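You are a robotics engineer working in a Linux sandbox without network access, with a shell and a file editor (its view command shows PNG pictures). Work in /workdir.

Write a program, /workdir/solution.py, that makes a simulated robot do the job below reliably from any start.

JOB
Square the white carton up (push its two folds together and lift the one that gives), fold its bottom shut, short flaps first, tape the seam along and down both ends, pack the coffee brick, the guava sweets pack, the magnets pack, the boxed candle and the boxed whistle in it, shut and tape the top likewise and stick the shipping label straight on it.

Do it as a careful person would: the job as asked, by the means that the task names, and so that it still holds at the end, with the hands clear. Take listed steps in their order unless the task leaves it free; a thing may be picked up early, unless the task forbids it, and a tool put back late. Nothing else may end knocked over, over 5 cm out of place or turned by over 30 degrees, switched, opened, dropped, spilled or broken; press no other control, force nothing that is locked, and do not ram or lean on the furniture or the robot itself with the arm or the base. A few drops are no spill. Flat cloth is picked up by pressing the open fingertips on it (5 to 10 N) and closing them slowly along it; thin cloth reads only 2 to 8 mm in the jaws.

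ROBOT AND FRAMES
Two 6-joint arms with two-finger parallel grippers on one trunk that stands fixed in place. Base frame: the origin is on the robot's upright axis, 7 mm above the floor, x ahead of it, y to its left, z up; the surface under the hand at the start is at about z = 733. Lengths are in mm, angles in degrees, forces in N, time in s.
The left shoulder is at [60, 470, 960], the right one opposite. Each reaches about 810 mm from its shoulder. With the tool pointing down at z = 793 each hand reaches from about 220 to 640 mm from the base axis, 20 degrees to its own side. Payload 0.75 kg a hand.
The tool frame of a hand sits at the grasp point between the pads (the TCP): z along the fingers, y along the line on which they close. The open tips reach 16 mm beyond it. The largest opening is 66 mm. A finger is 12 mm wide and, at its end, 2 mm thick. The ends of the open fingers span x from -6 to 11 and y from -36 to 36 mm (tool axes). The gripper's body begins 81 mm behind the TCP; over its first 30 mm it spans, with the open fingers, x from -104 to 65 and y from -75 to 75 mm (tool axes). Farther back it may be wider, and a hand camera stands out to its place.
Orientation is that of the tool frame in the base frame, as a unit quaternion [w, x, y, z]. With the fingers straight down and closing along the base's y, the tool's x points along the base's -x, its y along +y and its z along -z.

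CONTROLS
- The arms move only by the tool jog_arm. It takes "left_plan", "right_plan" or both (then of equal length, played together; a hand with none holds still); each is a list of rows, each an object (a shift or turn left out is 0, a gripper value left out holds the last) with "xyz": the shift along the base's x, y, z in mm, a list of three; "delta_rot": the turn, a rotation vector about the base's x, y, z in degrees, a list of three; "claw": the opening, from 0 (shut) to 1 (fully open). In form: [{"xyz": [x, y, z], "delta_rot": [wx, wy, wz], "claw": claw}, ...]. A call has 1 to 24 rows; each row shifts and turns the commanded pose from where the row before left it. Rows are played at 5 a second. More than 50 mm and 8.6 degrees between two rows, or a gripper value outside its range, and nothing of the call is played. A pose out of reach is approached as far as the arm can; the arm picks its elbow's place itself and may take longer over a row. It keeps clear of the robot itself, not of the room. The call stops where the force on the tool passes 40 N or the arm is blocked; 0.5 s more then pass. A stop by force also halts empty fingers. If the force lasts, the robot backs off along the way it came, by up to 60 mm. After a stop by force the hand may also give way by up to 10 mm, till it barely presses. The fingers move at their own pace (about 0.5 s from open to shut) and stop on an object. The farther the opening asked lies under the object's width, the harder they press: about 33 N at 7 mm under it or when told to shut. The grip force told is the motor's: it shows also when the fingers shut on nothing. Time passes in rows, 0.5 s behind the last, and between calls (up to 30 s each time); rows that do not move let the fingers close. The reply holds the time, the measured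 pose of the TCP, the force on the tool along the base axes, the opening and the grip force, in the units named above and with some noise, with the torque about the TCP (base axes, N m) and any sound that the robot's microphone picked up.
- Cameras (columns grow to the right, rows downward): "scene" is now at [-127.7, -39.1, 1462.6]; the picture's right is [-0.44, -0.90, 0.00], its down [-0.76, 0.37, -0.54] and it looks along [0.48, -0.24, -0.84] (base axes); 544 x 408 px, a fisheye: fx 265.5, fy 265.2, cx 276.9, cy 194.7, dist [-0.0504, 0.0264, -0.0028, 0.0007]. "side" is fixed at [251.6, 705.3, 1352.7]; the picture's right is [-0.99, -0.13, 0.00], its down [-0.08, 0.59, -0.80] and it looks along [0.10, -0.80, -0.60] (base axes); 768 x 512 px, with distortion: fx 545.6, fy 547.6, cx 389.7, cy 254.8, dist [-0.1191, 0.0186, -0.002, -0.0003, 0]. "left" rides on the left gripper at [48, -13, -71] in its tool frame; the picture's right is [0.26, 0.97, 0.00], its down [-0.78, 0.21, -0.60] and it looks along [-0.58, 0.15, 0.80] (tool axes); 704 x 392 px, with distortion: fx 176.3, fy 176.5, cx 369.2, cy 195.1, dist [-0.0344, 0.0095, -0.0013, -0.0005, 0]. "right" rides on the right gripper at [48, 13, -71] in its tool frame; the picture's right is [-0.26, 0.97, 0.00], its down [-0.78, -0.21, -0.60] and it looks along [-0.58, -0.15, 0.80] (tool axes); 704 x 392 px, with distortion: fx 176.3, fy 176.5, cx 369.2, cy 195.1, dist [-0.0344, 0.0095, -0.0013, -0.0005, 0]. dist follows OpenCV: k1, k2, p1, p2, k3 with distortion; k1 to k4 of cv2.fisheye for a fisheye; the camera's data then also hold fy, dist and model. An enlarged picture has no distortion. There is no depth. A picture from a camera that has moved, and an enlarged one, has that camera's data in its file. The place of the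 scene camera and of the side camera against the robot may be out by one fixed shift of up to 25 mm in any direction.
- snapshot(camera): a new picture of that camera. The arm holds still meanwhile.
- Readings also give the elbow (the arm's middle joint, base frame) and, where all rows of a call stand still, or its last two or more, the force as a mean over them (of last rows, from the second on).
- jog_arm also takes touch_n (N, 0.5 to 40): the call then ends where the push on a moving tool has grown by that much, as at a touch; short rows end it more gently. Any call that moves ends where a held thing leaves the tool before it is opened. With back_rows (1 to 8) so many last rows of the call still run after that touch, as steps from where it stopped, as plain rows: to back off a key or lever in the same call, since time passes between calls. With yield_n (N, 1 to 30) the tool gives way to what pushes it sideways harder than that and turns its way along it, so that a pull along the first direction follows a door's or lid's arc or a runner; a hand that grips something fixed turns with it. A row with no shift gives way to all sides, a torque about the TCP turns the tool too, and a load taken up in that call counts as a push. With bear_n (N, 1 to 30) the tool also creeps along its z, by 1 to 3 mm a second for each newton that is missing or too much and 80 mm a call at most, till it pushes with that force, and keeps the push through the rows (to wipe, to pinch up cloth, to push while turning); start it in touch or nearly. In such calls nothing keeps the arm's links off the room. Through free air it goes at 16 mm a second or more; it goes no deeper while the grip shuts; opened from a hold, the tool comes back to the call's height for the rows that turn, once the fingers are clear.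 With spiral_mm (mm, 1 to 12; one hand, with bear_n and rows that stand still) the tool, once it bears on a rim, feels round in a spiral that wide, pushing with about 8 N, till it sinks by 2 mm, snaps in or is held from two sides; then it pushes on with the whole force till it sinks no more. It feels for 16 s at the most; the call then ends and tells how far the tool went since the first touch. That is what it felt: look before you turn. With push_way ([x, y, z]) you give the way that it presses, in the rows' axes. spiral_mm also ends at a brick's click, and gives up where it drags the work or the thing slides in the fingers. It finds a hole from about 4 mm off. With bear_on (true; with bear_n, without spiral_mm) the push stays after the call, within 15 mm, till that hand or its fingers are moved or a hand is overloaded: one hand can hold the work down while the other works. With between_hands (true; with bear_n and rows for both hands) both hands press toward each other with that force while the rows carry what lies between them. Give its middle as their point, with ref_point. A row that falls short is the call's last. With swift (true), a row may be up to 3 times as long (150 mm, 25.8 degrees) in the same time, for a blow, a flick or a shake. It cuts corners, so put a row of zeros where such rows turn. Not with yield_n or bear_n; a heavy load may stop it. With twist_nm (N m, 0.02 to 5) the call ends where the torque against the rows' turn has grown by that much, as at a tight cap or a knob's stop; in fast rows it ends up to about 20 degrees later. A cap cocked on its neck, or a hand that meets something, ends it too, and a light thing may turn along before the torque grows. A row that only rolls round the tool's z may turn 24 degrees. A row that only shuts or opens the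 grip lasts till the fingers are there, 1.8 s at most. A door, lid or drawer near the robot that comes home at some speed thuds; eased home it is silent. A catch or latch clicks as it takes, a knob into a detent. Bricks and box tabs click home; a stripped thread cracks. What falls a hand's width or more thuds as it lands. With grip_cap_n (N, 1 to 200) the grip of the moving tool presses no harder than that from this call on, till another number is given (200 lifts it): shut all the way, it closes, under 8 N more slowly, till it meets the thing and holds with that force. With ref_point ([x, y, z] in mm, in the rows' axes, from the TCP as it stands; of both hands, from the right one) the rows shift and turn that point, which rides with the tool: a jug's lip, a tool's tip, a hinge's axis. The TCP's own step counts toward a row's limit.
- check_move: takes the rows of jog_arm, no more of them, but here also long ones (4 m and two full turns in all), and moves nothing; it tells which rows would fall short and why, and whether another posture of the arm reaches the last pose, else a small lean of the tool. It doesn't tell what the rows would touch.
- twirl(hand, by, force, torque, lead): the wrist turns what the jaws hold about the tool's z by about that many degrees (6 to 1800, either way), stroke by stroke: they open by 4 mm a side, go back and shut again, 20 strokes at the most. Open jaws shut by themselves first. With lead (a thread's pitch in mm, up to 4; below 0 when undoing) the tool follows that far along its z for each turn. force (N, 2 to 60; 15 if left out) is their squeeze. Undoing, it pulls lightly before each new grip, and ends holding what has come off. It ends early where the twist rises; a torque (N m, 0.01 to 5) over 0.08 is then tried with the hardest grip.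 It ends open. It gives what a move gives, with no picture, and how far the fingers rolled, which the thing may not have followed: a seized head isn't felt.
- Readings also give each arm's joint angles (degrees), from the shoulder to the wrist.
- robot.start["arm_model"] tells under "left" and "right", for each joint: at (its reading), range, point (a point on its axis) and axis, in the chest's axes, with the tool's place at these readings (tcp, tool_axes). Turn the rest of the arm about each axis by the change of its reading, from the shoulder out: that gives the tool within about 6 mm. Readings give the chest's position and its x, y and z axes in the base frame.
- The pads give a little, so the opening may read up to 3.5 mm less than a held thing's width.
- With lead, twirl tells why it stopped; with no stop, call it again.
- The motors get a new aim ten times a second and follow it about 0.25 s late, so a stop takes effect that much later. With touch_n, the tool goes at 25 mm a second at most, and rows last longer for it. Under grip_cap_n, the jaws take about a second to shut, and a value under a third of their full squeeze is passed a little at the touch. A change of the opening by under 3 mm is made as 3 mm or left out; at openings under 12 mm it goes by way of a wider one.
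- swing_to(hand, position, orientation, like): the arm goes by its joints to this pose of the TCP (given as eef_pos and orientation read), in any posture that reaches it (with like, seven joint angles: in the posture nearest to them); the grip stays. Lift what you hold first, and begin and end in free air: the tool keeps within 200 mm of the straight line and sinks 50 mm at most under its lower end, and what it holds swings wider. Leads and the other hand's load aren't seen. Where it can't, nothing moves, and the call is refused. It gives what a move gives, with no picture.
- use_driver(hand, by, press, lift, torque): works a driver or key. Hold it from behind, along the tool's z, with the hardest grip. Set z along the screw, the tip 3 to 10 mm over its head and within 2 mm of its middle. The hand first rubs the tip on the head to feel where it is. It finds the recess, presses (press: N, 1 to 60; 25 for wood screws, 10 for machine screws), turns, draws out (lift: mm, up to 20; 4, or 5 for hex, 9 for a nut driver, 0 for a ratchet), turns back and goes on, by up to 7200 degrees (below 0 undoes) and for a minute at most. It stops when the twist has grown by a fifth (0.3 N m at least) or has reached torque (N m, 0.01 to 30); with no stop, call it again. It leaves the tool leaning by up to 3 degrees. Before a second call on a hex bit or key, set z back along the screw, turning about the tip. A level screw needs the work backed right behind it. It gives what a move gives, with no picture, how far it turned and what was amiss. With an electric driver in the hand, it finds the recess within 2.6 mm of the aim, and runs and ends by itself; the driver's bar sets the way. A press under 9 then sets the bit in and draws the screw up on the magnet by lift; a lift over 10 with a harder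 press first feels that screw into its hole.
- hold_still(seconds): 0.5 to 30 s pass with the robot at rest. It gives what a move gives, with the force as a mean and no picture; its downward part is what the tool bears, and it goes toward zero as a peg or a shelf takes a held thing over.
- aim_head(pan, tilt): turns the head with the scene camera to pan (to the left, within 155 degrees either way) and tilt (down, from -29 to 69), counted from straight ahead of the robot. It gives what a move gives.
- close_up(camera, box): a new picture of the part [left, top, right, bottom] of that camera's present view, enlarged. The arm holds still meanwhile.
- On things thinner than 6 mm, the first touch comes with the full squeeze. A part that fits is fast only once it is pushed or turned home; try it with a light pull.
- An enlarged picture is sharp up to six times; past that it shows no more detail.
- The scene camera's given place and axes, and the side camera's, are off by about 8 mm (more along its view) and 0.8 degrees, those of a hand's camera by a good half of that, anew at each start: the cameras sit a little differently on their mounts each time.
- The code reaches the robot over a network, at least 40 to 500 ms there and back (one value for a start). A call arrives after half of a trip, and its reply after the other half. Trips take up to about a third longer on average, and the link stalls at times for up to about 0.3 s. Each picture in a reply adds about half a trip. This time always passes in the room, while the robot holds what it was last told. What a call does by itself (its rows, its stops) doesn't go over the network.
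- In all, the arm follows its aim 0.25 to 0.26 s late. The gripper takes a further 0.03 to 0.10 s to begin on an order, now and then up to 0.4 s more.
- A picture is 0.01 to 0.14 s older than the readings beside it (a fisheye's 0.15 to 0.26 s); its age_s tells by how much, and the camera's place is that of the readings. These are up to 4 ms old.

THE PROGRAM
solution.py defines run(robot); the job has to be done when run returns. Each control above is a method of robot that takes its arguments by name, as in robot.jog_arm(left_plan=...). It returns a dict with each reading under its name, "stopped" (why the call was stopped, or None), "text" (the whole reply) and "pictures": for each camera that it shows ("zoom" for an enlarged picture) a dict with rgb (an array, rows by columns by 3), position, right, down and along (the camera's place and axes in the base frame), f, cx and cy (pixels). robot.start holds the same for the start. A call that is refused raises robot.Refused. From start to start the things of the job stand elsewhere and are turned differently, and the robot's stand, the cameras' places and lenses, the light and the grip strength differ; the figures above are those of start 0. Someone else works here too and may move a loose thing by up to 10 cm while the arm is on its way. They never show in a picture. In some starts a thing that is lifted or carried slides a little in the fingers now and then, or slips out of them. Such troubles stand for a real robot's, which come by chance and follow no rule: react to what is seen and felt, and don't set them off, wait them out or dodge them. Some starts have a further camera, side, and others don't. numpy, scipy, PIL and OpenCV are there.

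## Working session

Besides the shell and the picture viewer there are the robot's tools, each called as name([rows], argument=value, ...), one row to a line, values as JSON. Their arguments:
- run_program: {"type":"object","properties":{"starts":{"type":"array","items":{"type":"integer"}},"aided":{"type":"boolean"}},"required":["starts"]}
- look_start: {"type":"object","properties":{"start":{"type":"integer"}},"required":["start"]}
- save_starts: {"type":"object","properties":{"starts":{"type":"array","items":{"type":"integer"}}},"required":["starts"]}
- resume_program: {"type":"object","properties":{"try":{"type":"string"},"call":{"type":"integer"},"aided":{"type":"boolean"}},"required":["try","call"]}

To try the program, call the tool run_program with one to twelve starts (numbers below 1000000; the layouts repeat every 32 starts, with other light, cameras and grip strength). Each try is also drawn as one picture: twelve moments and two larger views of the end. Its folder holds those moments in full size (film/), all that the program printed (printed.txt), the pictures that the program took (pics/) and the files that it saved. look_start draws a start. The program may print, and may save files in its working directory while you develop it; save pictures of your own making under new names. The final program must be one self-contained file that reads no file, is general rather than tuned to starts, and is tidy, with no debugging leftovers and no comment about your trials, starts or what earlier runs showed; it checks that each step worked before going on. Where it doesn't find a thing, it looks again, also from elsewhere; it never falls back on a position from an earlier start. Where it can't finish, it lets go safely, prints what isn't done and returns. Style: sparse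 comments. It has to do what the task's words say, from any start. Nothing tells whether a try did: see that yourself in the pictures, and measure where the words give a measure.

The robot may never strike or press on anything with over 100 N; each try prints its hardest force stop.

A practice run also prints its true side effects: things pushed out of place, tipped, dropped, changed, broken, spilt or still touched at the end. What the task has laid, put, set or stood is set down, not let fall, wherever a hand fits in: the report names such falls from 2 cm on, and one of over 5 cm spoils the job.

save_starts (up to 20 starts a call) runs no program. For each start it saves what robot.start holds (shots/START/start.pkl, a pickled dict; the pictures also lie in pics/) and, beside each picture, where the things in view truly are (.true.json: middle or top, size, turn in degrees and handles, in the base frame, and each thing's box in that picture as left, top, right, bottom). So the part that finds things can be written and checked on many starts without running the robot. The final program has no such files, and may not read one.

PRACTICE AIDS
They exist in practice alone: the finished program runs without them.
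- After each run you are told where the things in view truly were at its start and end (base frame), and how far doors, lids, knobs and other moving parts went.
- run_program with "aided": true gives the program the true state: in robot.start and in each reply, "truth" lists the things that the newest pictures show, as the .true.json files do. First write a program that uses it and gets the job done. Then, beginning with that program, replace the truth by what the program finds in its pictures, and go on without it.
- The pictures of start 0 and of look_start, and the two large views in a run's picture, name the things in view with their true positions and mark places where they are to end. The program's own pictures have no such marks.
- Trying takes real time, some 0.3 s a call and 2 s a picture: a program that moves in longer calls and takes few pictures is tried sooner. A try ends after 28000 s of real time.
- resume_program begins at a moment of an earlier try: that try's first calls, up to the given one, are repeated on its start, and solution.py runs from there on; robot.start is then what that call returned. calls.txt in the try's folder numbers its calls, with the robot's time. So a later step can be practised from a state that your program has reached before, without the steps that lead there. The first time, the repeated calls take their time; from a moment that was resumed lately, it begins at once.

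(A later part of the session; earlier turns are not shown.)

```bash
cd /workdir && cat src/b_arm.py src/c_camera.py src/d_calib.py
```

```text
# ---------------------------------------------------------------- arms

ELBOW = vec(59.55, 0, 300)
UPPER_ARM, FOREARM, HAND = norm(ELBOW), 300.0, 199.7
REACH = 594.0
JOINT_MIN = vec(-170, -100, 28, -171, -101, -171)
JOINT_MAX = vec(170, 67, 174, 171, 122, 171)
DEAD_BAND = vec(0.16, 0.97, 0.42, 0.12, 0.2, 0.15)
STIFFNESS = vec(2.5, 4.5, 4.0, 1.2, 1.5, 0.4)  # N m per degree
TIP = 16.0
OPENING = 66.0


class Arm:
    """Kinematics of one arm. Poses and joints are true ones; the motors read them `error` short."""

    held = np.zeros((0, 4))
    opening = OPENING
    strain = 0
    bends = (1, -1)

    def __init__(self, name, reply):
        self.name = name
        self.side = 1 if name == "left" else -1
        self.shoulder = vec(60, 470 * self.side, 960)
        self.error = np.zeros(6)
        self.mount = np.zeros(6)
        self.lean = np.zeros(6)
        self.load = None
        self.read(reply)
        self.command = self.forward(self.q + self.sag(self.q))
        self.aim = self.q

    def read(self, reply):
        w, x, y, z = reply[self.name + "_orientation"]
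        self.read_pose = pose(reply[self.name + "_eef_pos"], Rotation.from_quat([x, y, z, w]).as_matrix())
        q = np.delete(reply[self.name + "_joint angles"], 2)
        J = self.jacobian(q)[:3]
        miss = self.read_pose[:3, 3] - self.forward(q)[:3, 3]
        self.read_q = q + J.T @ np.linalg.solve(J @ J.T + np.eye(3), miss)
        self.width = reply[self.name + "_gripper_width"]
        self.force = np.array(reply[self.name + "_force"])

    @property
    def q(self):
        return self.read_q + self.error

    @property
    def pose(self):
        return self.forward(self.q)

    @property
    def target(self):
        return self.forward(self.aim)

    def chain(self, q):
        s, q = -self.side, np.transpose(q)
        waist = rz(s * q[0])
        elbow = self.shoulder + waist @ ry(q[1]) @ ELBOW
        forearm = waist @ ry(q[1] + q[2]) @ rz(s * q[3])
        wrist = elbow + FOREARM * forearm[..., 2]
        T = np.zeros(q.shape[1:] + (4, 4)) + np.eye(4)
        T[..., :3, :3] = forearm @ ry(q[4]) @ rz(s * q[5])
        T[..., :3, 3] = wrist + HAND * T[..., :3, 2]
        return waist, elbow, forearm, wrist, T

    def forward(self, q):
        return self.chain(q)[4]

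    def jacobian(self, q):
        """Shift (mm) and turn (degrees) of the tool for one degree of each joint."""
        waist, elbow, forearm, wrist, T = self.chain(q)
        s = -self.side
        about = np.array([s * Z, waist[:, 1], waist[:, 1], s * forearm[:, 2], forearm[:, 1], s * T[:3, 2]])
        levers = T[:3, 3] - np.array([self.shoulder, self.shoulder, elbow, wrist, wrist, wrist])
        return np.c_[np.radians(np.cross(about, levers)), about].T

    def joints(self, poses, bend):
        """Joints for poses with the wrist bent one way, or None if one is out of reach."""
        s, T = -self.side, np.array(poses)
        w = T[:, :3, 3] - HAND * T[:, :3, 2] - self.shoulder
        d = norm(w, axis=1)
        if d.max() > REACH:
            return None
        slope = acos(w[:, 2] / d)
        lift = acos((UPPER_ARM**2 + d * d - FOREARM**2) / (2 * UPPER_ARM * d))
        drop = acos((FOREARM**2 + d * d - UPPER_ARM**2) / (2 * FOREARM * d))
        shoulder = slope - lift - atan2(ELBOW[0], ELBOW[2])
        M = np.moveaxis(ry(-slope - drop) @ rz(-heading(w.T)) @ T[:, :3, :3], 0, 2)
        q = np.stack([s * heading(w.T), shoulder, slope + drop - shoulder, s * atan2(bend * M[1, 2], bend * M[0, 2]),
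                      bend * acos(M[2, 2]), s * atan2(bend * M[2, 1], -bend * M[2, 0])], 1)
        return q if self.allows(q) else None

    def allows(self, q):
        return np.all((q - self.error > JOINT_MIN) & (q - self.error < JOINT_MAX))

    def postures(self, T):
        return [q[0] for q in (self.joints([T], bend) for bend in self.bends) if q is not None]

    def track(self, poses, q=None):
        """Joints along a path of poses, or None where the arm cannot follow it."""
        q = self.aim if q is None else q
        path = self.joints(poses, np.sign(q[4]))
        if path is None or np.abs(np.diff(path, axis=0, prepend=[q])).max() > 40 or np.abs(path[:, 4]).min() < 6:
            return None
        return path

    def sag(self, q):
        """How far the joints have to be sent on to bear the arm's own weight."""
        waist, elbow, _, wrist, T = self.chain(q)
        out = np.diff([self.shoulder, elbow, wrist, T[:3, 3]], axis=0) @ waist[:, 0] / 300
        lift = self.jacobian(q)[2]
        return vec(0, out @ [-0.9, -0.8, -0.15], out @ [0, -0.35, -0.2], 0.125 * lift[3], 0.065 * lift[4],
                   -0.25 * self.side * T[2, 1])

    def give(self, q, force, point=(0, 0, 0)):
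        """How far the joints yield to a force that acts at a point of the tool."""
        lever = self.forward(q)[:3, :3] @ point
        J = self.jacobian(q)
        return (np.degrees(J[:3]).T @ force + J[3:].T @ np.cross(lever, force)) / 1000 / STIFFNESS

    def order(self, q, push):
        """The pose to command so that the joints come to q in spite of friction, load and push."""
        strain = np.zeros(6)
        if self.load is not None:
            strain += self.give(q, self.load[0] * Z, self.load[1])
        if push is not None:
            strain += self.give(q, push[:3], push[3:])
        self.lean = np.clip(self.lean + (q + strain - self.aim - self.strain) / (0.1 if push is None else 0.2), -1, 1)
        self.aim, self.strain = q, strain
        return self.forward(q - self.error + self.sag(q) + strain + DEAD_BAND * self.lean)

    def learn(self, gain=0.7):
        """A miss in free air tells that the robot's commanded pose is not quite where it is taken to be."""
        self.command = nudged(self.command, gain * offset(self.target, self.pose))


class Stroke:
    """Joints for each row of a move, with the opening (mm) and the push (force, tool point) to go with them."""

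    def __init__(self, arm, joints, width=None, push=None):
        if joints is None:
            raise Failed(f"the {arm.name} arm does not reach")
        self.arm, self.joints = arm, list(joints)
        self.widths = None if width is None else np.broadcast_to(width, len(self.joints))
        self.pushes = None if push is None else np.broadcast_to(push, (len(self.joints), 6))

    def order(self, i):
        i = min(i, len(self.joints) - 1)
        T = self.arm.order(self.joints[i], None if self.pushes is None else self.pushes[i])
        return T, None if self.widths is None else self.widths[i]


def stroke(arm, poses, width=None, push=None):
    return Stroke(arm, arm.track(poses), width, push)


def pushing(force, point=(0, 0, TIP)):
    return np.r_[force, point]


class Body:
    """The robot with its two arms and its cameras."""

    def __init__(self, robot):
        self.robot = robot
        self.left, self.right = self.arms = Arm("left", robot.start), Arm("right", robot.start)
        self.head_error = np.zeros(6)
        self.views = {name: Picture(data) for name, data in robot.start["pictures"].items()}
        self.on_tool = {arm.name: inv(arm.read_pose) @ self.views[arm.name].pose for arm in self.arms}

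    def other(self, arm):
        return self.right if arm is self.left else self.left

    def call(self, control, **arguments):
        reply = getattr(self.robot, control)(**arguments)
        if "left_eef_pos" in reply:
            for arm in self.arms:
                arm.read(reply)
        return reply

    def play(self, *strokes, learn=True, **options):
        """Plays strokes together and returns the sounds heard."""
        orders, heard = [], ""
        last = [s.arm.command for s in strokes]
        for i in range(max(len(s.joints) for s in strokes)):
            goals = [s.order(i) for s in strokes]
            steps = [offset(A, B) for A, (B, _) in zip(last, goals)]
            n = int(max(max(norm(d[:3]) / 48, norm(d[3:]) / 8.4) for d in steps)) + 1
            orders += [[(nudged(A, d * (k + 1) / n), w) for A, d, (_, w) in zip(last, steps, goals)] for k in range(n)]
            last = [B for B, _ in goals]
        orders.append(orders[-1])
        for first in range(0, len(orders), 24):
            plans = {s.arm.name + "_plan": [self.row(s.arm, *both[k]) for both in orders[first:first + 24]]
                     for k, s in enumerate(strokes)}
            reply = self.call("jog_arm", **plans, **options)
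            self.check(reply, [s.arm for s in strokes])
            heard += "".join(line for line in reply["text"].splitlines() if line.startswith("heard"))
        for s in strokes:
            if learn and s.pushes is None:
                s.arm.learn()
        return heard

    @staticmethod
    def check(reply, arms):
        if reply["stopped"] or "out of reach" in reply["text"]:
            for arm in arms:
                arm.command, arm.aim = arm.read_pose, arm.q
            raise Failed(f"a move was stopped: {reply['stopped'] or 'out of reach'}")

    @staticmethod
    def row(arm, T, width):
        d = offset(arm.command, T)
        arm.command = T
        row = {"xyz": d[:3].tolist(), "delta_rot": d[3:].tolist()}
        if width is not None:
            arm.opening = width
            row["claw"] = float(np.clip(width / OPENING, 0, 1))
        return row

    def swing(self, arm, q):
        """Takes the wrist through its straight position, which rows cannot do."""
        T = arm.command = arm.order(q, None)
        x, y, z, w = Rotation.from_matrix(T[:3, :3]).as_quat()
        reply = self.call("swing_to", hand=arm.name, position=T[:3, 3].tolist(), orientation=[w, x, y, z],
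                          like=np.insert(q - arm.error, 2, 0).tolist())
        self.check(reply, [arm])

    def settle(self, *arms, within=1.5, tries=4):
        for _ in range(tries):
            off = [a for a in arms if norm(offset(a.pose, a.target) * [1, 1, 1, 2, 2, 2]) > within]
            if not off:
                break
            self.play(*[Stroke(a, [a.aim]) for a in off])

    def line(self, arm, *poses, step=25.0, turn=5.0, width=None, push=None, **options):
        return self.play(stroke(arm, through([arm.target, *poses], step, turn), width, push), **options)

    def lines(self, *goals, step=25.0, **options):
        return self.play(*[stroke(arm, between(arm.target, T, step)) for arm, T in goals], **options)

    def grip(self, arm, width, **options):
        arm.opening = width
        rows = [{"claw": float(np.clip(width / OPENING, 0, 1))}] * 3
        self.call("jog_arm", **{arm.name + "_plan": rows}, **options)

    def placed(self, camera, picture):
        """Puts a picture's camera where it truly is."""
        if camera == "scene":
            picture.pose = nudged(picture.read_pose, self.head_error)
        else:
            arm = getattr(self, camera)
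            picture.read_q = arm.read_q
            picture.pose = arm.pose @ nudged(self.on_tool[camera], arm.mount)
        return picture

    def snapshot(self, camera):
        self.views[camera] = Picture(self.call("snapshot", camera=camera)["pictures"][camera])
        return self.placed(camera, self.views[camera].copy())

    def close_up(self, camera, points):
        """An enlarged picture that holds these points."""
        view = self.placed(camera, self.views[camera].copy())
        size = vec(*view.rgb.shape[1::-1])
        uv = np.clip(view.project(points), 0, size)
        half = np.maximum(np.ptp(uv, axis=0) / 2, size / 12)
        middle = np.clip((uv.min(0) + uv.max(0)) / 2, half, size - half)
        box = [int(v) for v in np.r_[middle - half, middle + half]]
        return self.placed(camera, Picture(self.call("close_up", camera=camera, box=box)["pictures"]["zoom"]))
# ---------------------------------------------------------------- pictures


class Picture:
    def __init__(self, data):
        self.data = data
        self.rgb = np.ascontiguousarray(data["rgb"], np.uint8)
        self.focal = vec(data["f"], data.get("fy", data["f"]))
        self.centre = vec(data["cx"], data["cy"])
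        self.dist = data.get("dist")
        R = np.stack([data["right"], data["down"], data["along"]], 1)
        self.pose = self.read_pose = pose(data["position"], rot(rotvec(R)))
        self.read_q = None
        self.balanced = self.spheres = None
        self.boxes = []

    def copy(self):
        return Picture(self.data)

    @property
    def eye(self):
        return self.pose[:3, 3]

    def project(self, points, T=None):
        c = apply(inv(self.pose if T is None else T), points)
        depth = np.maximum(c[..., 2], 1e-3)
        x, y, k = c[..., 0] / depth, c[..., 1] / depth, self.dist
        r2 = x * x + y * y
        if k is not None and self.data.get("model") == "fisheye":
            r = np.sqrt(r2) + 1e-12
            t = np.arctan(r)
            scale = t * np.polyval([k[3], k[2], k[1], k[0], 1], t * t) / r
            x, y = x * scale, y * scale
        elif k is not None:
            r2 = np.minimum(r2, 9)
            scale = np.polyval([k[4], k[1], k[0], 1], r2)
            skew = 2 * (k[2] * np.clip(y, -3, 3) + k[3] * np.clip(x, -3, 3))
            x, y = x * (scale + skew) + k[3] * r2, y * (scale + skew) + k[2] * r2
        return np.stack([x, y], -1) * self.focal + self.centre

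    def on_level(self, uv, z, T=None):
        """Where the rays through pixels of an enlarged picture meet a level plane."""
        T = self.pose if T is None else T
        xy = (np.asarray(uv, float) - self.centre) / self.focal
        rays = np.concatenate([xy, np.ones_like(xy[..., :1])], -1) @ T[:3, :3].T
        return T[:3, 3] + rays * ((z - T[2, 3]) / rays[..., 2:])

    def hidden(self, points):
        """Which points lie behind the robot or another thing."""
        rays = points.reshape(-1, 3) - self.eye
        length = norm(rays, axis=1)[:, None]
        centres, radii = self.spheres[0] - self.eye, self.spheres[1]
        distance = norm(centres, axis=1)
        along = np.float32(rays / length) @ np.float32(centres.T)
        hidden = ((along > np.sqrt(np.abs(distance**2 - radii**2))) & (along + radii / 2 < length) & (distance > radii + 12)).any(1)
        for T, size in self.boxes:
            hidden |= block(size, "", piece=9999).hit(T, self.eye, rays)[0] < 0.995
        return hidden.reshape(points.shape[:-1])

    def sample(self, points, image=None):
        uv = np.clip(self.project(points), -1e4, 1e4).astype(np.float32)
        return cv2.remap(self.rgb if image is None else image, uv[..., 0], uv[..., 1], cv2.INTER_CUBIC)


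class Plan:
    """A grid on a level plane, for views from straight above."""

    def __init__(self, z, low=(100, -720), high=(860, 620), cell=1.5):
        self.z, self.low, self.cell = z, vec(*low), cell
        rows, columns = np.indices(np.int32((vec(*high) - low) / cell))
        self.points = self.point(rows, columns)

    def point(self, row, column):
        return np.stack([self.low[0] + row * self.cell, self.low[1] + column * self.cell, 0.0 * row + self.z], -1)


def blur(image, sigma):
    return cv2.GaussianBlur(image, (0, 0), sigma)


def hsv(rgb):
    return np.moveaxis(cv2.cvtColor(rgb, cv2.COLOR_RGB2HSV).astype(float), -1, 0)
# ---------------------------------------------------------------- calibration on the table's grain

PARKED = vec(-5, -22, 104, 0, 98, 0)
SURVEY = [(30, 5, 110, 0, 60, 160), (52, 10, 115, -59, 41, 73), (18, 35, 66, 48, 100, 88), (12, 10, 120, 50, 72, -10),
          (0, 24, 80, 26, 100, -101), (61, 6, 119, -70, 61, -108)]
TIP_CORNERS = np.array([[x, y, TIP] for y in (-33.0, 33.0) for x in (8.2, -1.5)])


def grain(picture, plan):
    """The table's grain seen from above, and where it shows."""
    view = picture.sample(plan.points)
    h, s, v = hsv(blur(view, 2))
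    uv = picture.project(plan.points)
    a, b = np.gradient(uv, axis=0), np.gradient(uv, axis=1)
    sharp = np.abs(a[..., 0] * b[..., 1] - a[..., 1] * b[..., 0]) > 0.15 * plan.cell**2
    wood = (h >= 7) & (h <= 21) & (s > 55) & (s < 200) & (v > 45) & sharp
    wood = cv2.erode(wood.astype(np.float32), np.ones((7, 7)))
    light = np.log(view.astype(np.float32).sum(2) + 10)
    detail = blur(light, 0.8) - blur(light * wood, 3.5) / (blur(wood, 3.5) + 1e-4)
    return np.tanh(detail / 0.05) * wood, wood


def match_grain(picture, plan, reference, half, search, least):
    """Pairs of table points: where a patch lies by this picture, and where by the reference."""
    detail, wood = grain(picture, plan)
    cover = cv2.blur(wood, (2 * half + 1, 2 * half + 1))
    padded = np.pad(reference, search)
    pairs = []
    for i, j in itertools.product(*[range(half, n - half, 11) for n in wood.shape]):
        if cover[i, j] < 0.7:
            continue
        window = padded[i - half:i + half + 1 + 2 * search, j - half:j + half + 1 + 2 * search]
        score = cv2.matchTemplate(window, detail[i - half:i + half + 1, j - half:j + half + 1], cv2.TM_CCORR_NORMED)
        _, top, _, (c, r) = cv2.minMaxLoc(score)
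        if least < top < 0.999 and 0 < min(r, c) and max(r, c) < 2 * search:
            dr, dc = peak(*score[r - 1:r + 2, c]), peak(*score[r, c - 1:c + 2])
            pairs.append([plan.point(i, j), plan.point(i + r + dr - search, j + c + dc - search)])
    return np.array(pairs).reshape(-1, 2, 3)


def peak(before, top, after):
    return (before - after) / (2 * (before + after - 2 * top) - 1e-9)


def register(picture, plan, reference):
    """Pixels of a hand's picture with their table points in the reference, or None."""
    start, x = picture.pose, np.zeros(6)
    for half, search, least, slack, trust in ((20, 46, 0.35, 5, 3), (16, 8, 0.4, 2.5, 10), (14, 3, 0.5, 2, 100)):
        pairs = match_grain(picture, plan, reference, half, search, least)
        if len(pairs) < 20:
            return None
        model = cv2.estimateAffine2D if search > 20 else cv2.findHomography
        good = model(pairs[:, 0, :2].copy(), pairs[:, 1, :2].copy(), method=cv2.RANSAC, ransacReprojThreshold=slack)[1]
        pairs = pairs[good[:, 0] > 0]
        if len(pairs) < 12:
            return None
        pixels, points = picture.project(pairs[:, 0]), pairs[:, 1]
        x = least_squares(lambda x: np.r_[(picture.project(points, nudged(start, x)) - pixels).ravel(),
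                                          x * [1, 1, 1, 3, 3, 3] / trust], x, loss="soft_l1").x
        picture.pose = nudged(start, x)
    return (pixels, points) if len(pairs) >= 45 else None


def find_tips(pictures, tool_in_camera):
    """The corners of the open fingertips, which stay dark in all of a hand's pictures."""
    light = np.max([p.rgb.max(2) for p in pictures], 0)
    light = cv2.resize(light, None, fx=4, fy=4, interpolation=cv2.INTER_CUBIC)
    nominal = pictures[0].project(TIP_CORNERS, inv(tool_in_camera))
    u, v = np.int32(4 * nominal.mean(0))
    near = light[max(v - 150, 0):v + 150, max(u - 400, 0):u + 400]
    _, labels, stats, _ = cv2.connectedComponentsWithStats(np.uint8(light < np.percentile(near, [5, 60]) @ [0.6, 0.4]))
    rows, columns = np.nonzero((labels > 0) & (stats[labels, cv2.CC_STAT_AREA] > 30000))
    dark = (np.c_[columns, rows] - 1.5) / 4
    corners = []
    for corner, guess in zip(TIP_CORNERS, nominal):
        sx, sy = np.sign(corner[:2])
        edges = [-sx * X, vec(0.35 * sx, 0.4 * sy * (sx > 0), -1)]
        ends = pictures[0].project(corner + np.array(edges), inv(tool_in_camera))
        outward = -unit(unit(ends[0] - guess) + unit(ends[1] - guess))
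        close = dark[norm(dark - guess, axis=1) < 35]
        if len(close) < 100:
            return None
        corners.append(close[np.argsort(close @ outward)[-4:]].mean(0) + 0.5 * outward)
    return np.array(corners)


def solve_calibration(body, scene, plan, sightings, tips):
    """Fits the head camera's place, the table's height and each arm's joint and camera errors."""
    spread = np.r_[[20] * 3, [1] * 3, 30, np.tile([1, 0.7, 0.7, 2, 1.5, 2, 4, 4, 4, 0.35, 0.35, 0.35], 2)]
    sightings = [(arm, picture, pixels[::len(pixels) // 45], scene.project(points[::len(pixels) // 45]))
                 for arm, picture, pixels, points in sightings]

    def misses(x):
        own = {arm: x[7 + 12 * k:19 + 12 * k] for k, arm in enumerate(body.arms)}
        mount = {arm: nudged(body.on_tool[arm.name], own[arm][6:]) for arm in body.arms}
        out = []
        for arm, picture, pixels, in_scene in sightings:
            points = scene.on_level(in_scene, plan.z + x[6], nudged(scene.read_pose, x[:6]))
            camera = arm.forward(picture.read_q + own[arm][:6]) @ mount[arm]
            out.append(0.5 * (picture.project(points, camera) - pixels).ravel())
        for arm, corners in tips.items():
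            if corners is not None:
                out.append(2 * (body.views[arm.name].project(TIP_CORNERS, mount[arm]) - corners).ravel())
        return out

    x = np.zeros(31)
    for loss in ("soft_l1", "cauchy"):
        x = least_squares(lambda x: np.concatenate(misses(x) + [x / spread]), x, loss=loss, f_scale=2, x_scale=spread).x
    body.head_error = x[:6]
    for k, arm in enumerate(body.arms):
        arm.aim = arm.aim - arm.error + x[7 + 12 * k:13 + 12 * k]
        arm.error, arm.mount = x[7 + 12 * k:13 + 12 * k], x[13 + 12 * k:19 + 12 * k]
    return plan.z + x[6], [2 * m.std() for m in misses(x)]


def joint_line(q0, q1, step=5.0):
    weights = vec(1.3, 1.3, 1.2, 0.8, 0.8, 0.7)
    n = int(norm((q1 - q0) * weights) / step) + 1
    return [q0 + (q1 - q0) * (i + 1) / n for i in range(n)]


def calibrate(body):
    """Returns the table's height and the head's enlarged views of the table."""
    body.play(*[stroke(a, between(a.target, pose([*a.target[:2, 3], 1070], DOWN)), OPENING) for a in body.arms])
    body.play(*[Stroke(a, joint_line(a.aim, PARKED)) for a in body.arms])
    body.call("aim_head", pan=0, tilt=55)
    body.call("hold_still", seconds=0.6)
    body.snapshot("scene")
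    plan = Plan(741.0)
    scenes = [body.close_up("scene", box_corners([560, 400, 0]) + [480, y, plan.z]) for y in (330, -50, -430)]
    details, woods = zip(*[grain(p, plan) for p in scenes])
    reference = sum(details) / np.maximum(sum(woods), 1)
    pictures, sightings = {a: [] for a in body.arms}, []
    for q in SURVEY:
        body.play(*[Stroke(a, joint_line(a.aim, vec(*q)) + [vec(*q)] * 2) for a in body.arms])
        for arm in body.arms:
            picture = body.snapshot(arm.name)
            pictures[arm].append(picture)
            found = register(picture, plan, reference)
            if found:
                sightings.append((arm, picture, *found))
    body.play(*[Stroke(a, joint_line(a.aim, PARKED)) for a in body.arms])
    if min(sum(s[0] is a for s in sightings) for a in body.arms) < 3:
        raise Failed("the hands' cameras could not be matched to the table")
    tips = {a: find_tips(pictures[a], inv(body.on_tool[a.name])) for a in body.arms}
    table, misses = solve_calibration(body, scenes[1], plan, sightings, tips)
    log("calib", table, [len(s[2]) for s in sightings], np.array(misses), body.head_error, body.left.error, body.right.error)
    return table, [body.placed("scene", p) for p in scenes]
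```

```bash
cd /workdir && cat src/e_room.py src/l_places.py src/m_job.py src/n_square.py
```

```text
# ---------------------------------------------------------------- shapes and free paths

FINGER = np.array([(3.3 - 3.3 * k + s * (2.5 + 13.5 * k), 1 + 15 * k, 14 - 64 * k, 2.2 + 8.3 * k)
                   for k in (0, 0.1, 0.22, 0.38, 0.56, 0.77, 1) for s in (-1, 1)] + [(-9, 17, -68, 12), (9, 17, -68, 12)])
PALM = np.array([(0, y, -90, 19) for y in (-62, -38, -13, 13, 38, 62)]
                + [(-12, 0, -115, 33), (-52, 0, -128, 18), (-89, 0, -119, 30), (0, 0, -160, 36), (0, 0, -200, 40)])
LENS = np.array([(53, -13, -85, 13), (32, -8, -88, 9)])
PLATFORM = (pose([-80, 0, 783]), vec(500, 1400, 100))


def hand_spheres(arm, width):
    finger = FINGER + [0, width / 2, 0, 0]
    return np.vstack([finger, finger * [1, -1, 1, 1], PALM, LENS * [1, arm.side, 1, 1], arm.held])


def arm_spheres(arm, q, width):
    """Centres and radii of spheres that cover the arm, its hand and what it holds, for each row of joints."""
    _, elbow, _, wrist, T = arm.chain(np.atleast_2d(q))
    hand = hand_spheres(arm, width)
    links = np.r_[np.linspace(wrist, elbow, 8)[1:], np.linspace(elbow, arm.shoulder, 6)[1:4]].swapaxes(0, 1)
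    centres = hand[:, :3] @ T[:, :3, :3].swapaxes(1, 2) + T[:, None, :3, 3]
    return np.hstack([centres, links]), np.r_[hand[:, 3], [38] * 4, [50] * 6]


def gaps(centres, radii, boxes):
    """Distance of each sphere from the nearest box (pose, size), as far as it matters."""
    points, least = centres.reshape(-1, 3), np.full(centres.size // 3, 110.0)
    for T, size in boxes:
        near = ((points - T[:3, 3]) ** 2) @ np.ones(3) < (norm(size) / 2 + 110) ** 2
        d = np.abs(T[:3, :3].T @ (points[near] - T[:3, 3]).T) - size[:, None] / 2
        least[near] = np.minimum(least[near], norm(np.maximum(d, 0), axis=0) + np.minimum(d.max(0), 0))
    return least.reshape(centres.shape[:-1]) - radii


def gap_between(a, b):
    """The least distance of two sets of spheres, row by row."""
    squares = (a[0] ** 2).sum(2)[:, :, None] + (b[0] ** 2).sum(2)[:, None] - 2 * a[0] @ b[0].swapaxes(1, 2)
    return (np.sqrt(np.abs(squares)) - a[1][:, None] - b[1]).min((1, 2))


HALF_LENGTH, HALF_WIDTH, HALF_HEIGHT, FLAP, BOARD = 122.0, 87.0, 50.5, 86.5, 4.0


def hinge(k, end=1, skew=0):
    """Frame of a flap's hinge in the carton's (x along, z to the upper end): x out of the wall, z along the unfolded flap.

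    Flaps 0 and 2 are the short ones. The carton is square at a skew of 0 and flat at 88."""
    if k % 2:
        wall = pose((2 - k) * (rz(-skew) @ vec(0, HALF_WIDTH - 2, 0) + 2 * Y), rz(90 * k))
    else:
        wall = pose((1 - k) * HALF_LENGTH * X, rz(90 * k - skew))
    return wall @ pose(R=rx(90 - 90 * end)) @ pose((HALF_HEIGHT if k % 2 else HALF_HEIGHT - BOARD) * Z)


def carton_boxes(C, upper=(0, 0, 0, 0), lower=(0, 0, 0, 0), skew=0):
    boxes = []
    for k in range(4):
        span = 2 * (HALF_LENGTH if k % 2 else HALF_WIDTH) - BOARD
        top = hinge(k, 1, skew)
        boxes.append((C @ top @ pose(-top[2, 3] * Z), vec(BOARD, span + 2 * BOARD, 2 * top[2, 3])))
        for end, folds in ((1, upper), (-1, lower)):
            boxes.append((C @ hinge(k, end, skew) @ pose(R=ry(-folds[k])) @ pose(FLAP / 2 * Z), vec(BOARD, span, FLAP)))
    return boxes


def pointing(head, pitch, roll=0):
    """Tool axes for fingers that point along a heading and down by a pitch; unrolled, the small camera is below."""
    return rz(head) @ ry(90 + pitch) @ rz(roll)


def fingertip(point, R, y=0.0):
    return pose(point, R) @ pose([-3.3, -y, -TIP])


def backed(T, by):
    return T @ pose([0, 0, -by])


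def from_above(T, height):
    return [shifted(T, height * Z), T]


def joint_distance(a, b):
    return norm((a - b) * vec(1.3, 1.3, 1.2, 0.8, 0.8, 0.7), axis=-1)


def free_path(arm, goal, boxes, other, width, margin=25.0):
    """Corners of a path by the joints that keeps clear of the boxes and of the other arm's spheres."""

    def clearance(q):
        spheres = arm_spheres(arm, q, width)
        return np.minimum(gaps(*spheres, boxes).min(1), gap_between(spheres, other))

    def clear(a, b):
        line = np.array(joint_line(a, b, 2))
        needed = np.minimum(margin, np.min([c - 3 + joint_distance(line, end) for end, c in ends], 0))
        return all(np.all(clearance(line[::k]) > needed[::k]) for k in (8, 1))

    def near(q):
        if random.random() < 0.5:
            return q + random.normal(size=6) * vec(15, 12, 15, 30, 25, 30) + random.random() * (PARKED - q) * [0.5, 1, 1, 0, 0, 0]
        T = arm.forward(q)
        away = random.uniform(0, 130) * Z - random.uniform(0, 110) * T[:3, 2] + random.normal(size=3) * 12
        path = arm.track(between(T, shifted(T, away)), q)
        return q if path is None else path[-1]

    random = np.random.default_rng(0)
    ends = [(q, clearance(q)) for q in (arm.aim, goal)]
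    trees = [[arm.aim]], [[goal]]
    for k in range(500):
        mine, theirs = trees[k % 2], trees[1 - k % 2]
        path = mine[random.integers(len(mine))]
        q = near(path[-1]) if k else arm.aim
        if k and not (arm.allows(q) and abs(q[4]) > 20 and clear(path[-1], q)):
            continue
        mine.append(path + [q])
        for rest in sorted(theirs, key=lambda p: joint_distance(p[-1], q))[:3]:
            if clear(q, rest[-1]):
                found, corners = (mine[-1] + rest[::-1])[::1 - 2 * (k % 2)], []
                while len(found) > 1:
                    found = found[next(i for i in range(len(found) - 1, 0, -1) if i == 1 or clear(found[0], found[i])):]
                    corners.append(found[0])
                return corners
    return None


def travel(body, boxes, *goals):
    """Takes arms to (arm, joints, opening) through free air, together where they do not meet."""
    for order in (goals, goals[::-1]):
        at = {a: (a.aim, a.width) for a in body.arms}
        strokes = []
        for arm, goal, width in order:
            widest = max(arm.width, width or 0)
            corners = free_path(arm, goal, boxes, arm_spheres(body.other(arm), *at[body.other(arm)]), widest)
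            if corners is None:
                break
            rows = [q for a, b in zip([arm.aim] + corners, corners) for q in joint_line(a, b, 6.5) + [b]]
            late = np.linspace(-1, 2, len(rows)) > 0
            strokes.append(Stroke(arm, rows, None if width is None else np.where(late, width, arm.opening)))
            at[arm] = goal, widest
        else:
            break
    else:
        raise Failed("no free way for the " + " and ".join(g[0].name for g in goals) + " arm")
    flips = any(s.arm.aim[4] * q[4] < 0 for s in strokes for q in s.joints)
    if len(strokes) == 2 and not flips and all(
            gap_between(*[arm_spheres(s.arm, s.joints[min(i, len(s.joints) - 1)], OPENING) for s in strokes])[0] > 50
            for i in range(max(len(s.joints) for s in strokes))):
        body.play(*strokes)
        return
    for s in strokes:
        bends = [np.sign(q[4]) * (abs(q[4]) > 14 or q is s.joints[-1]) for q in s.joints]
        for bend, rows in itertools.groupby(range(len(bends)), bends.__getitem__):
            rows = list(rows)
            if bend * s.arm.aim[4] < 0:
                body.swing(s.arm, s.joints[rows[0]])
            if bend:
                body.play(Stroke(s.arm, [s.joints[i] for i in rows], None if s.widths is None else s.widths[rows]))


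def entry(arm, poses):
    """Joints at the first of these poses from which the arm can follow them all, or None."""
    path = [poses[0]] + through(poses)
    tracks = [np.array(t) for t in (arm.track(path, q) for q in arm.postures(poses[0])) if t is not None]

    def cost(t):
        return joint_distance(t[0], arm.aim) + 20 * max(0, np.abs(t[:, [3, 5]]).max() - 155)

    return min(tracks, key=cost)[0] if tracks else None


def ease(arm, joints, boxes, width, others=(), touching=()):
    """Scores a path: clear of boxes, the other arm's spheres, the joints' limits and the straight wrist.

    The fingertips may meet the `touching` boxes."""
    centres, radii = arm_spheres(arm, joints[np.unique(np.linspace(0, len(joints) - 1, 9).astype(int))], width)
    clear = min(15, gaps(centres, radii, boxes).min(), gaps(centres[:, radii > 8], radii[radii > 8], touching).min(),
                *[gap_between((centres, radii), other).min() - 5 for other in others])
    read = joints - arm.error
    room = np.minimum(read - JOINT_MIN - [0, 0, 5, 0, 0, 0], JOINT_MAX - read).min()
    straight = np.abs(joints[:, 4]).min()
    return (clear + 0.6 * min(room - 12, 0) + 0.6 * min(straight - 22, 0) - 3 * (joints[0, 4] * arm.aim[4] < 0)
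            - 0.01 * joint_distance(joints[0], arm.aim))


def ranked(arm, plan, choices, *surroundings, **more):
    """Score, arguments and first joints of each way to follow the poses that plan() gives, the easiest first."""
    found = []
    for choice in itertools.product(*choices):
        poses = plan(*choice)
        for q in arm.postures(poses[0]):
            joints = arm.track([poses[0]] + through(poses, 50, 12), q)
            if joints is not None:
                found.append((ease(arm, joints, *surroundings, **more), choice, q))
    return sorted(found, key=lambda f: -f[0])


def easiest(arm, plan, choices, *surroundings, **more):
    found = ranked(arm, plan, choices, *surroundings, **more)
    if not found:
        raise Failed(f"the {arm.name} arm does not reach")
    score, choice, q = found[0]
    log("easiest", arm.name, choice, score, ii(q), worst(arm, arm.track(plan(*choice)[:1] + through(plan(*choice), 50, 12), q), *surroundings[:2]))
    return choice, q
# ---------------------------------------------------------------- where the work is done


def patch(job, place, length, depth, middle=(0, 0)):
    """A box on the table, around or beside the carton's place (x, y, heading)."""
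    return carton_pose(*place[:2], job.table + 15, place[2]) @ pose([*middle, 0]), vec(length, depth, 400)


def distance_between(box, boxes):
    T, size = box
    grid = [np.linspace(-s / 2, s / 2, int(s / 12) + 2) for s in size[:2]]
    return gaps(apply(T, list(itertools.product(*grid, [0]))), 0, boxes).min()


def squaring_area(job, place):
    """What the flat carton sweeps on its way to a place, and the room for the fingers at its folds."""
    now = [*job.carton[:2, 3], heading(job.carton[:3, 0])]
    return ([patch(job, at, 420, 274) for at in np.linspace(now, place, 4)[1:-1]]
            + [patch(job, place, 440, 294), patch(job, place, 540, 80, (-10, 0))])


def choose_places(job):
    """The arms serve the carton only near these places; of them the ones with most room are taken."""
    fixtures = job.fixtures()

    def footing(place, length, depth):
        T, size = patch(job, place, length, depth)
        return min(job.inland(apply(T, box_corners(size)[::2])), 0)

    def for_squaring(place):
        area = squaring_area(job, place)
        room = min(distance_between(box, area) for box in fixtures)
        moves = sum(distance_between(box, area) < 0 for box in job.things.values())
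        return min(room, 8) + 2 * min(room, 0) + footing(place, 480, 40) - 3 * moves - distance_from(job.carton, place) / 25

    def for_work(place):
        area = [patch(job, place, 250, 180), patch(job, place, 110, 80, (-175, 0))]
        room = min(distance_between(box, area) for box in fixtures)
        return min(room, 30) + min(room, 12) + footing(place, 220, 150) - abs(place[0] - 365) / 8 - abs(place[1] + 140) / 5

    def for_packing(place):
        room = min(distance_between(box, [patch(job, place, 250, 180)]) for box in fixtures)
        return min(room, 60) + footing(place, 240, 200) - abs(place[0] - 335) / 5

    grid = itertools.product
    job.places = {
        "squaring": max([(least + more, y, head) for (least, head), more, y in
                         grid([(378, 74), (366, 78), (384, 82), (404, 86)], (0, 15, 30, 50), range(-200, 21, 20))], key=for_squaring),
        "work": max([(x, y, 108 + (y + 140) / 7) for x, y in grid(range(315, 396, 10), range(-170, -104, 10))], key=for_work),
        "packing": max([(x, 15 + (x - 335) * 0.6, 97) for x in range(315, 396, 10)], key=for_packing)}
# ---------------------------------------------------------------- what is known of the work


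class Job:
    def __init__(self, body, table):
        self.body, self.table = body, table
        self.top = None
        self.carton, self.skew = None, FLAT
        self.upper, self.lower = np.zeros(4), np.zeros(4)
        self.gun = self.gun_home = self.label = None
        self.things = {}
        self.places = {}

    @property
    def lid(self):
        """The frame of the shut upper face: x to the left end, y toward the robot."""
        return self.carton @ pose([0, 0, HALF_HEIGHT + BOARD / 2])

    def furniture(self):
        return [(pose([600, 0, self.table - 50]), vec(1200, 2000, 100)), PLATFORM]

    def fixtures(self, *without):
        boxes = [] if "feeder" in without else [(self.label @ pose([14, 0, -37]), vec(144, 120, 76))]
        if self.gun is not None:
            boxes += [(self.gun @ pose(middle), vec(*size)) for middle, size in GUN_BOXES]
        return boxes

    def room(self, *without):
        boxes = self.furniture() + self.fixtures(*without) + [box for name, box in self.things.items() if name not in without]
        if "carton" not in without:
            boxes += carton_boxes(self.carton, self.upper, self.lower, self.skew)
        return boxes

    def inland(self, points):
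        """How far the outermost of these points lies within the table's edge."""
        return min(cv2.pointPolygonTest(self.top, (float(x), float(y)), True) for x, y, _ in points)

    def fly(self, *goals, without=()):
        """Takes arms to (arm, joints or the poses to follow next, opening) through free air."""
        goals = [(arm, entry(arm, to) if isinstance(to, list) else to, width) for arm, to, width in goals]
        for arm, q, _ in goals:
            if q is None:
                raise Failed(f"the {arm.name} arm does not reach")
        travel(self.body, self.room(*without), *goals)

    def park(self, *arms):
        away = [(arm, PARKED, OPENING) for arm in arms or self.body.arms if joint_distance(arm.aim, PARKED) > 10]
        if away:
            self.fly(*away)
# ---------------------------------------------------------------- squaring the carton up

FLAT = 88.0


def ground_frame(C, skew):
    """The middle of the wall that a lying carton rests on: x away from the robot, y to the left."""
    return C @ pose(hinge(1, 1, skew)[:3, 3] * [1, 1, 0] + BOARD / 2 * Y, np.stack([-Z, X, -Y], 1))


def fold_pin(y, z, lean=26):
    """The shut left fingers at the left fold."""
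    return pose([0, y, z], rx(-lean) @ rz(-90) @ DOWN) @ pose([1.5, 0, -TIP])


def fold_hook(y, z):
    """The outer finger of the open right hand."""
    return fingertip([0, y, z], rx(22) @ DOWN, -33)


def tip_on_fold(angle):
    return fold_hook(-120 - 174 * cos(angle), 3.5 + 174 * sin(angle))


def astride_fold(angle, off=0):
    return fold_hook(-124 - off - 174 * cos(angle) + np.interp(angle, [2, 70, 90], [22, 7, 0]), max(4, 174 * sin(angle) - 18))


def lock_push(head, pitch, roll, height, fold, off=0):
    """The shut left fingers on the left bottom flap of the lying carton."""
    point = apply(inv(ground_frame(np.eye(4), 0)), on_flap(0, fold, (off, -height, 72)))
    return fingertip(point, pointing(-head - (95 - fold) / 95 * (80 - head) / 2, pitch, roll))


LOCK_CHOICES = (40, 55, 70), (5, 20, 35), (-90, -60, -30, 0, 30, 60, 90), (-55, -25, 15)


def square_up(job):
    """Opens the flat carton, and creases its left bottom flap, which then keeps it square."""
    body, (left, right) = job.body, job.body.arms
    F = ground_frame(job.carton, job.skew)

    def pressure(angle, force):
        return force * F[:3, :3] @ vec(0, cos(angle), -sin(angle))

    def swing_up(way, start, end, rows, force, pinned=True):
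        angles = np.linspace(start, end, rows)
        forces = [pressure(a * (0.415 if way is tip_on_fold else 1), force) for a in angles]
        strokes = [stroke(right, [F @ way(a) for a in angles], push=[pushing(f, (3, -33, TIP)) for f in forces])]
        if pinned:
            strokes.append(stroke(left, [F @ fold_pin(120, pin_height, np.interp(a, [45, 75], [26, 35])) for a in angles],
                                  push=[pushing(f * [-1, -1, 0] - 4 * Z) for f in forces]))
        body.play(*strokes)
        trace_square(job, F, end, tips())

    def tips():
        return apply(inv(F) @ left.pose, [-1.5, 0, TIP]), apply(inv(F) @ right.pose, [3.3, -33, TIP])

    job.fly((left, [F @ fold_pin(132, 60), F @ fold_pin(116, 0)], 0),
            (right, [F @ T for T in (fold_hook(-325, 60 + 174 * cos(job.skew)), tip_on_fold(2), tip_on_fold(70), astride_fold(97))], OPENING))
    F = ground_frame(job.see_carton(), job.skew)
    body.lines((left, F @ fold_pin(132, 16)), (right, F @ fold_hook(-305, 14)), step=10)
    body.lines((left, F @ fold_pin(132, -1)), (right, F @ fold_hook(-303, -4)), step=4, learn=False)
    pin, hook = tips()
    F, pin_height = shifted(F, (hook[2] - 0.7) * Z), pin[2] - hook[2] + 0.7
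    body.line(right, F @ fold_hook(-303, 8.5), step=3)
    body.settle(right, within=1, tries=3)
    F = F @ pose([0, tips()[1][1] + 294, 0])
    body.line(left, F @ fold_pin(116, pin_height), step=4, push=pushing(pressure(0, -5) - 3 * Z))
    if job.skew > 75:
        for stage in (1.6, 1.6, 2, 17), (1.6, 14, 6, 17), (14, 35, 6, 10):
            swing_up(tip_on_fold, *stage)
        if norm(np.subtract(*tips())) < 381:
            raise Failed("the carton's fold slipped off the finger")
        swing_up(tip_on_fold, 35, 72, 8, 6)
        down = zip(np.linspace(70, 15, 10), np.linspace(0, -20, 10))
        body.play(stroke(right, [F @ shifted(tip_on_fold(angle), off * Y) for angle, off in down]), learn=False)
        body.line(right, F @ astride_fold(14, 45), F @ astride_fold(12, 25), step=8)
    body.line(right, F @ astride_fold(12), step=5, learn=False)
    for stage in (12, 45, 10, 3), (45, 68, 7, 4), (68, 84, 6, 10):
        swing_up(astride_fold, *stage)
    job.carton, job.skew = F @ inv(ground_frame(np.eye(4), 0)), 0
    body.line(left, F @ fold_pin(140, 30, 35), F @ fold_pin(185, 110, 35))
    swing_up(astride_fold, 84, 97, 7, 10, False)
    swing_up(astride_fold, 97, 91, 4, 10, False)
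    job.see_carton()
    if abs(job.skew) > 10:
        raise Failed("the carton did not come square")
    lock_square(job)
    body.line(right, F @ shifted(astride_fold(91), vec(0, -10, 15)), F @ shifted(astride_fold(91), vec(0, -40, 60)), step=10)
    job.see_carton()
    if abs(job.skew) > 12:
        raise Failed("the carton did not stay square")


def lock_square(job):
    body, left = job.body, job.body.left
    F, boxes = ground_frame(job.carton, job.skew), carton_boxes(job.carton)
    choice, q = easiest(left, lambda *c: [F @ lock_push(*c, *at) for at in ((0, 30), (0,), (45,), (90,))], LOCK_CHOICES,
                        job.room("carton") + boxes[:1] + boxes[2:], 0)
    job.fly((left, q, 0))
    body.line(left, F @ lock_push(*choice, 0, 10))
    body.play(stroke(left, [F @ lock_push(*choice, fold) for fold in np.linspace(0, 90, 22)]), learn=False)
    trace_flaps(job, "lock")
    body.play(stroke(left, [F @ lock_push(*choice, fold, off) for fold, off in np.linspace((86, 8), (0, 30), 16)]), learn=False)
    job.upper[0] = 44
```

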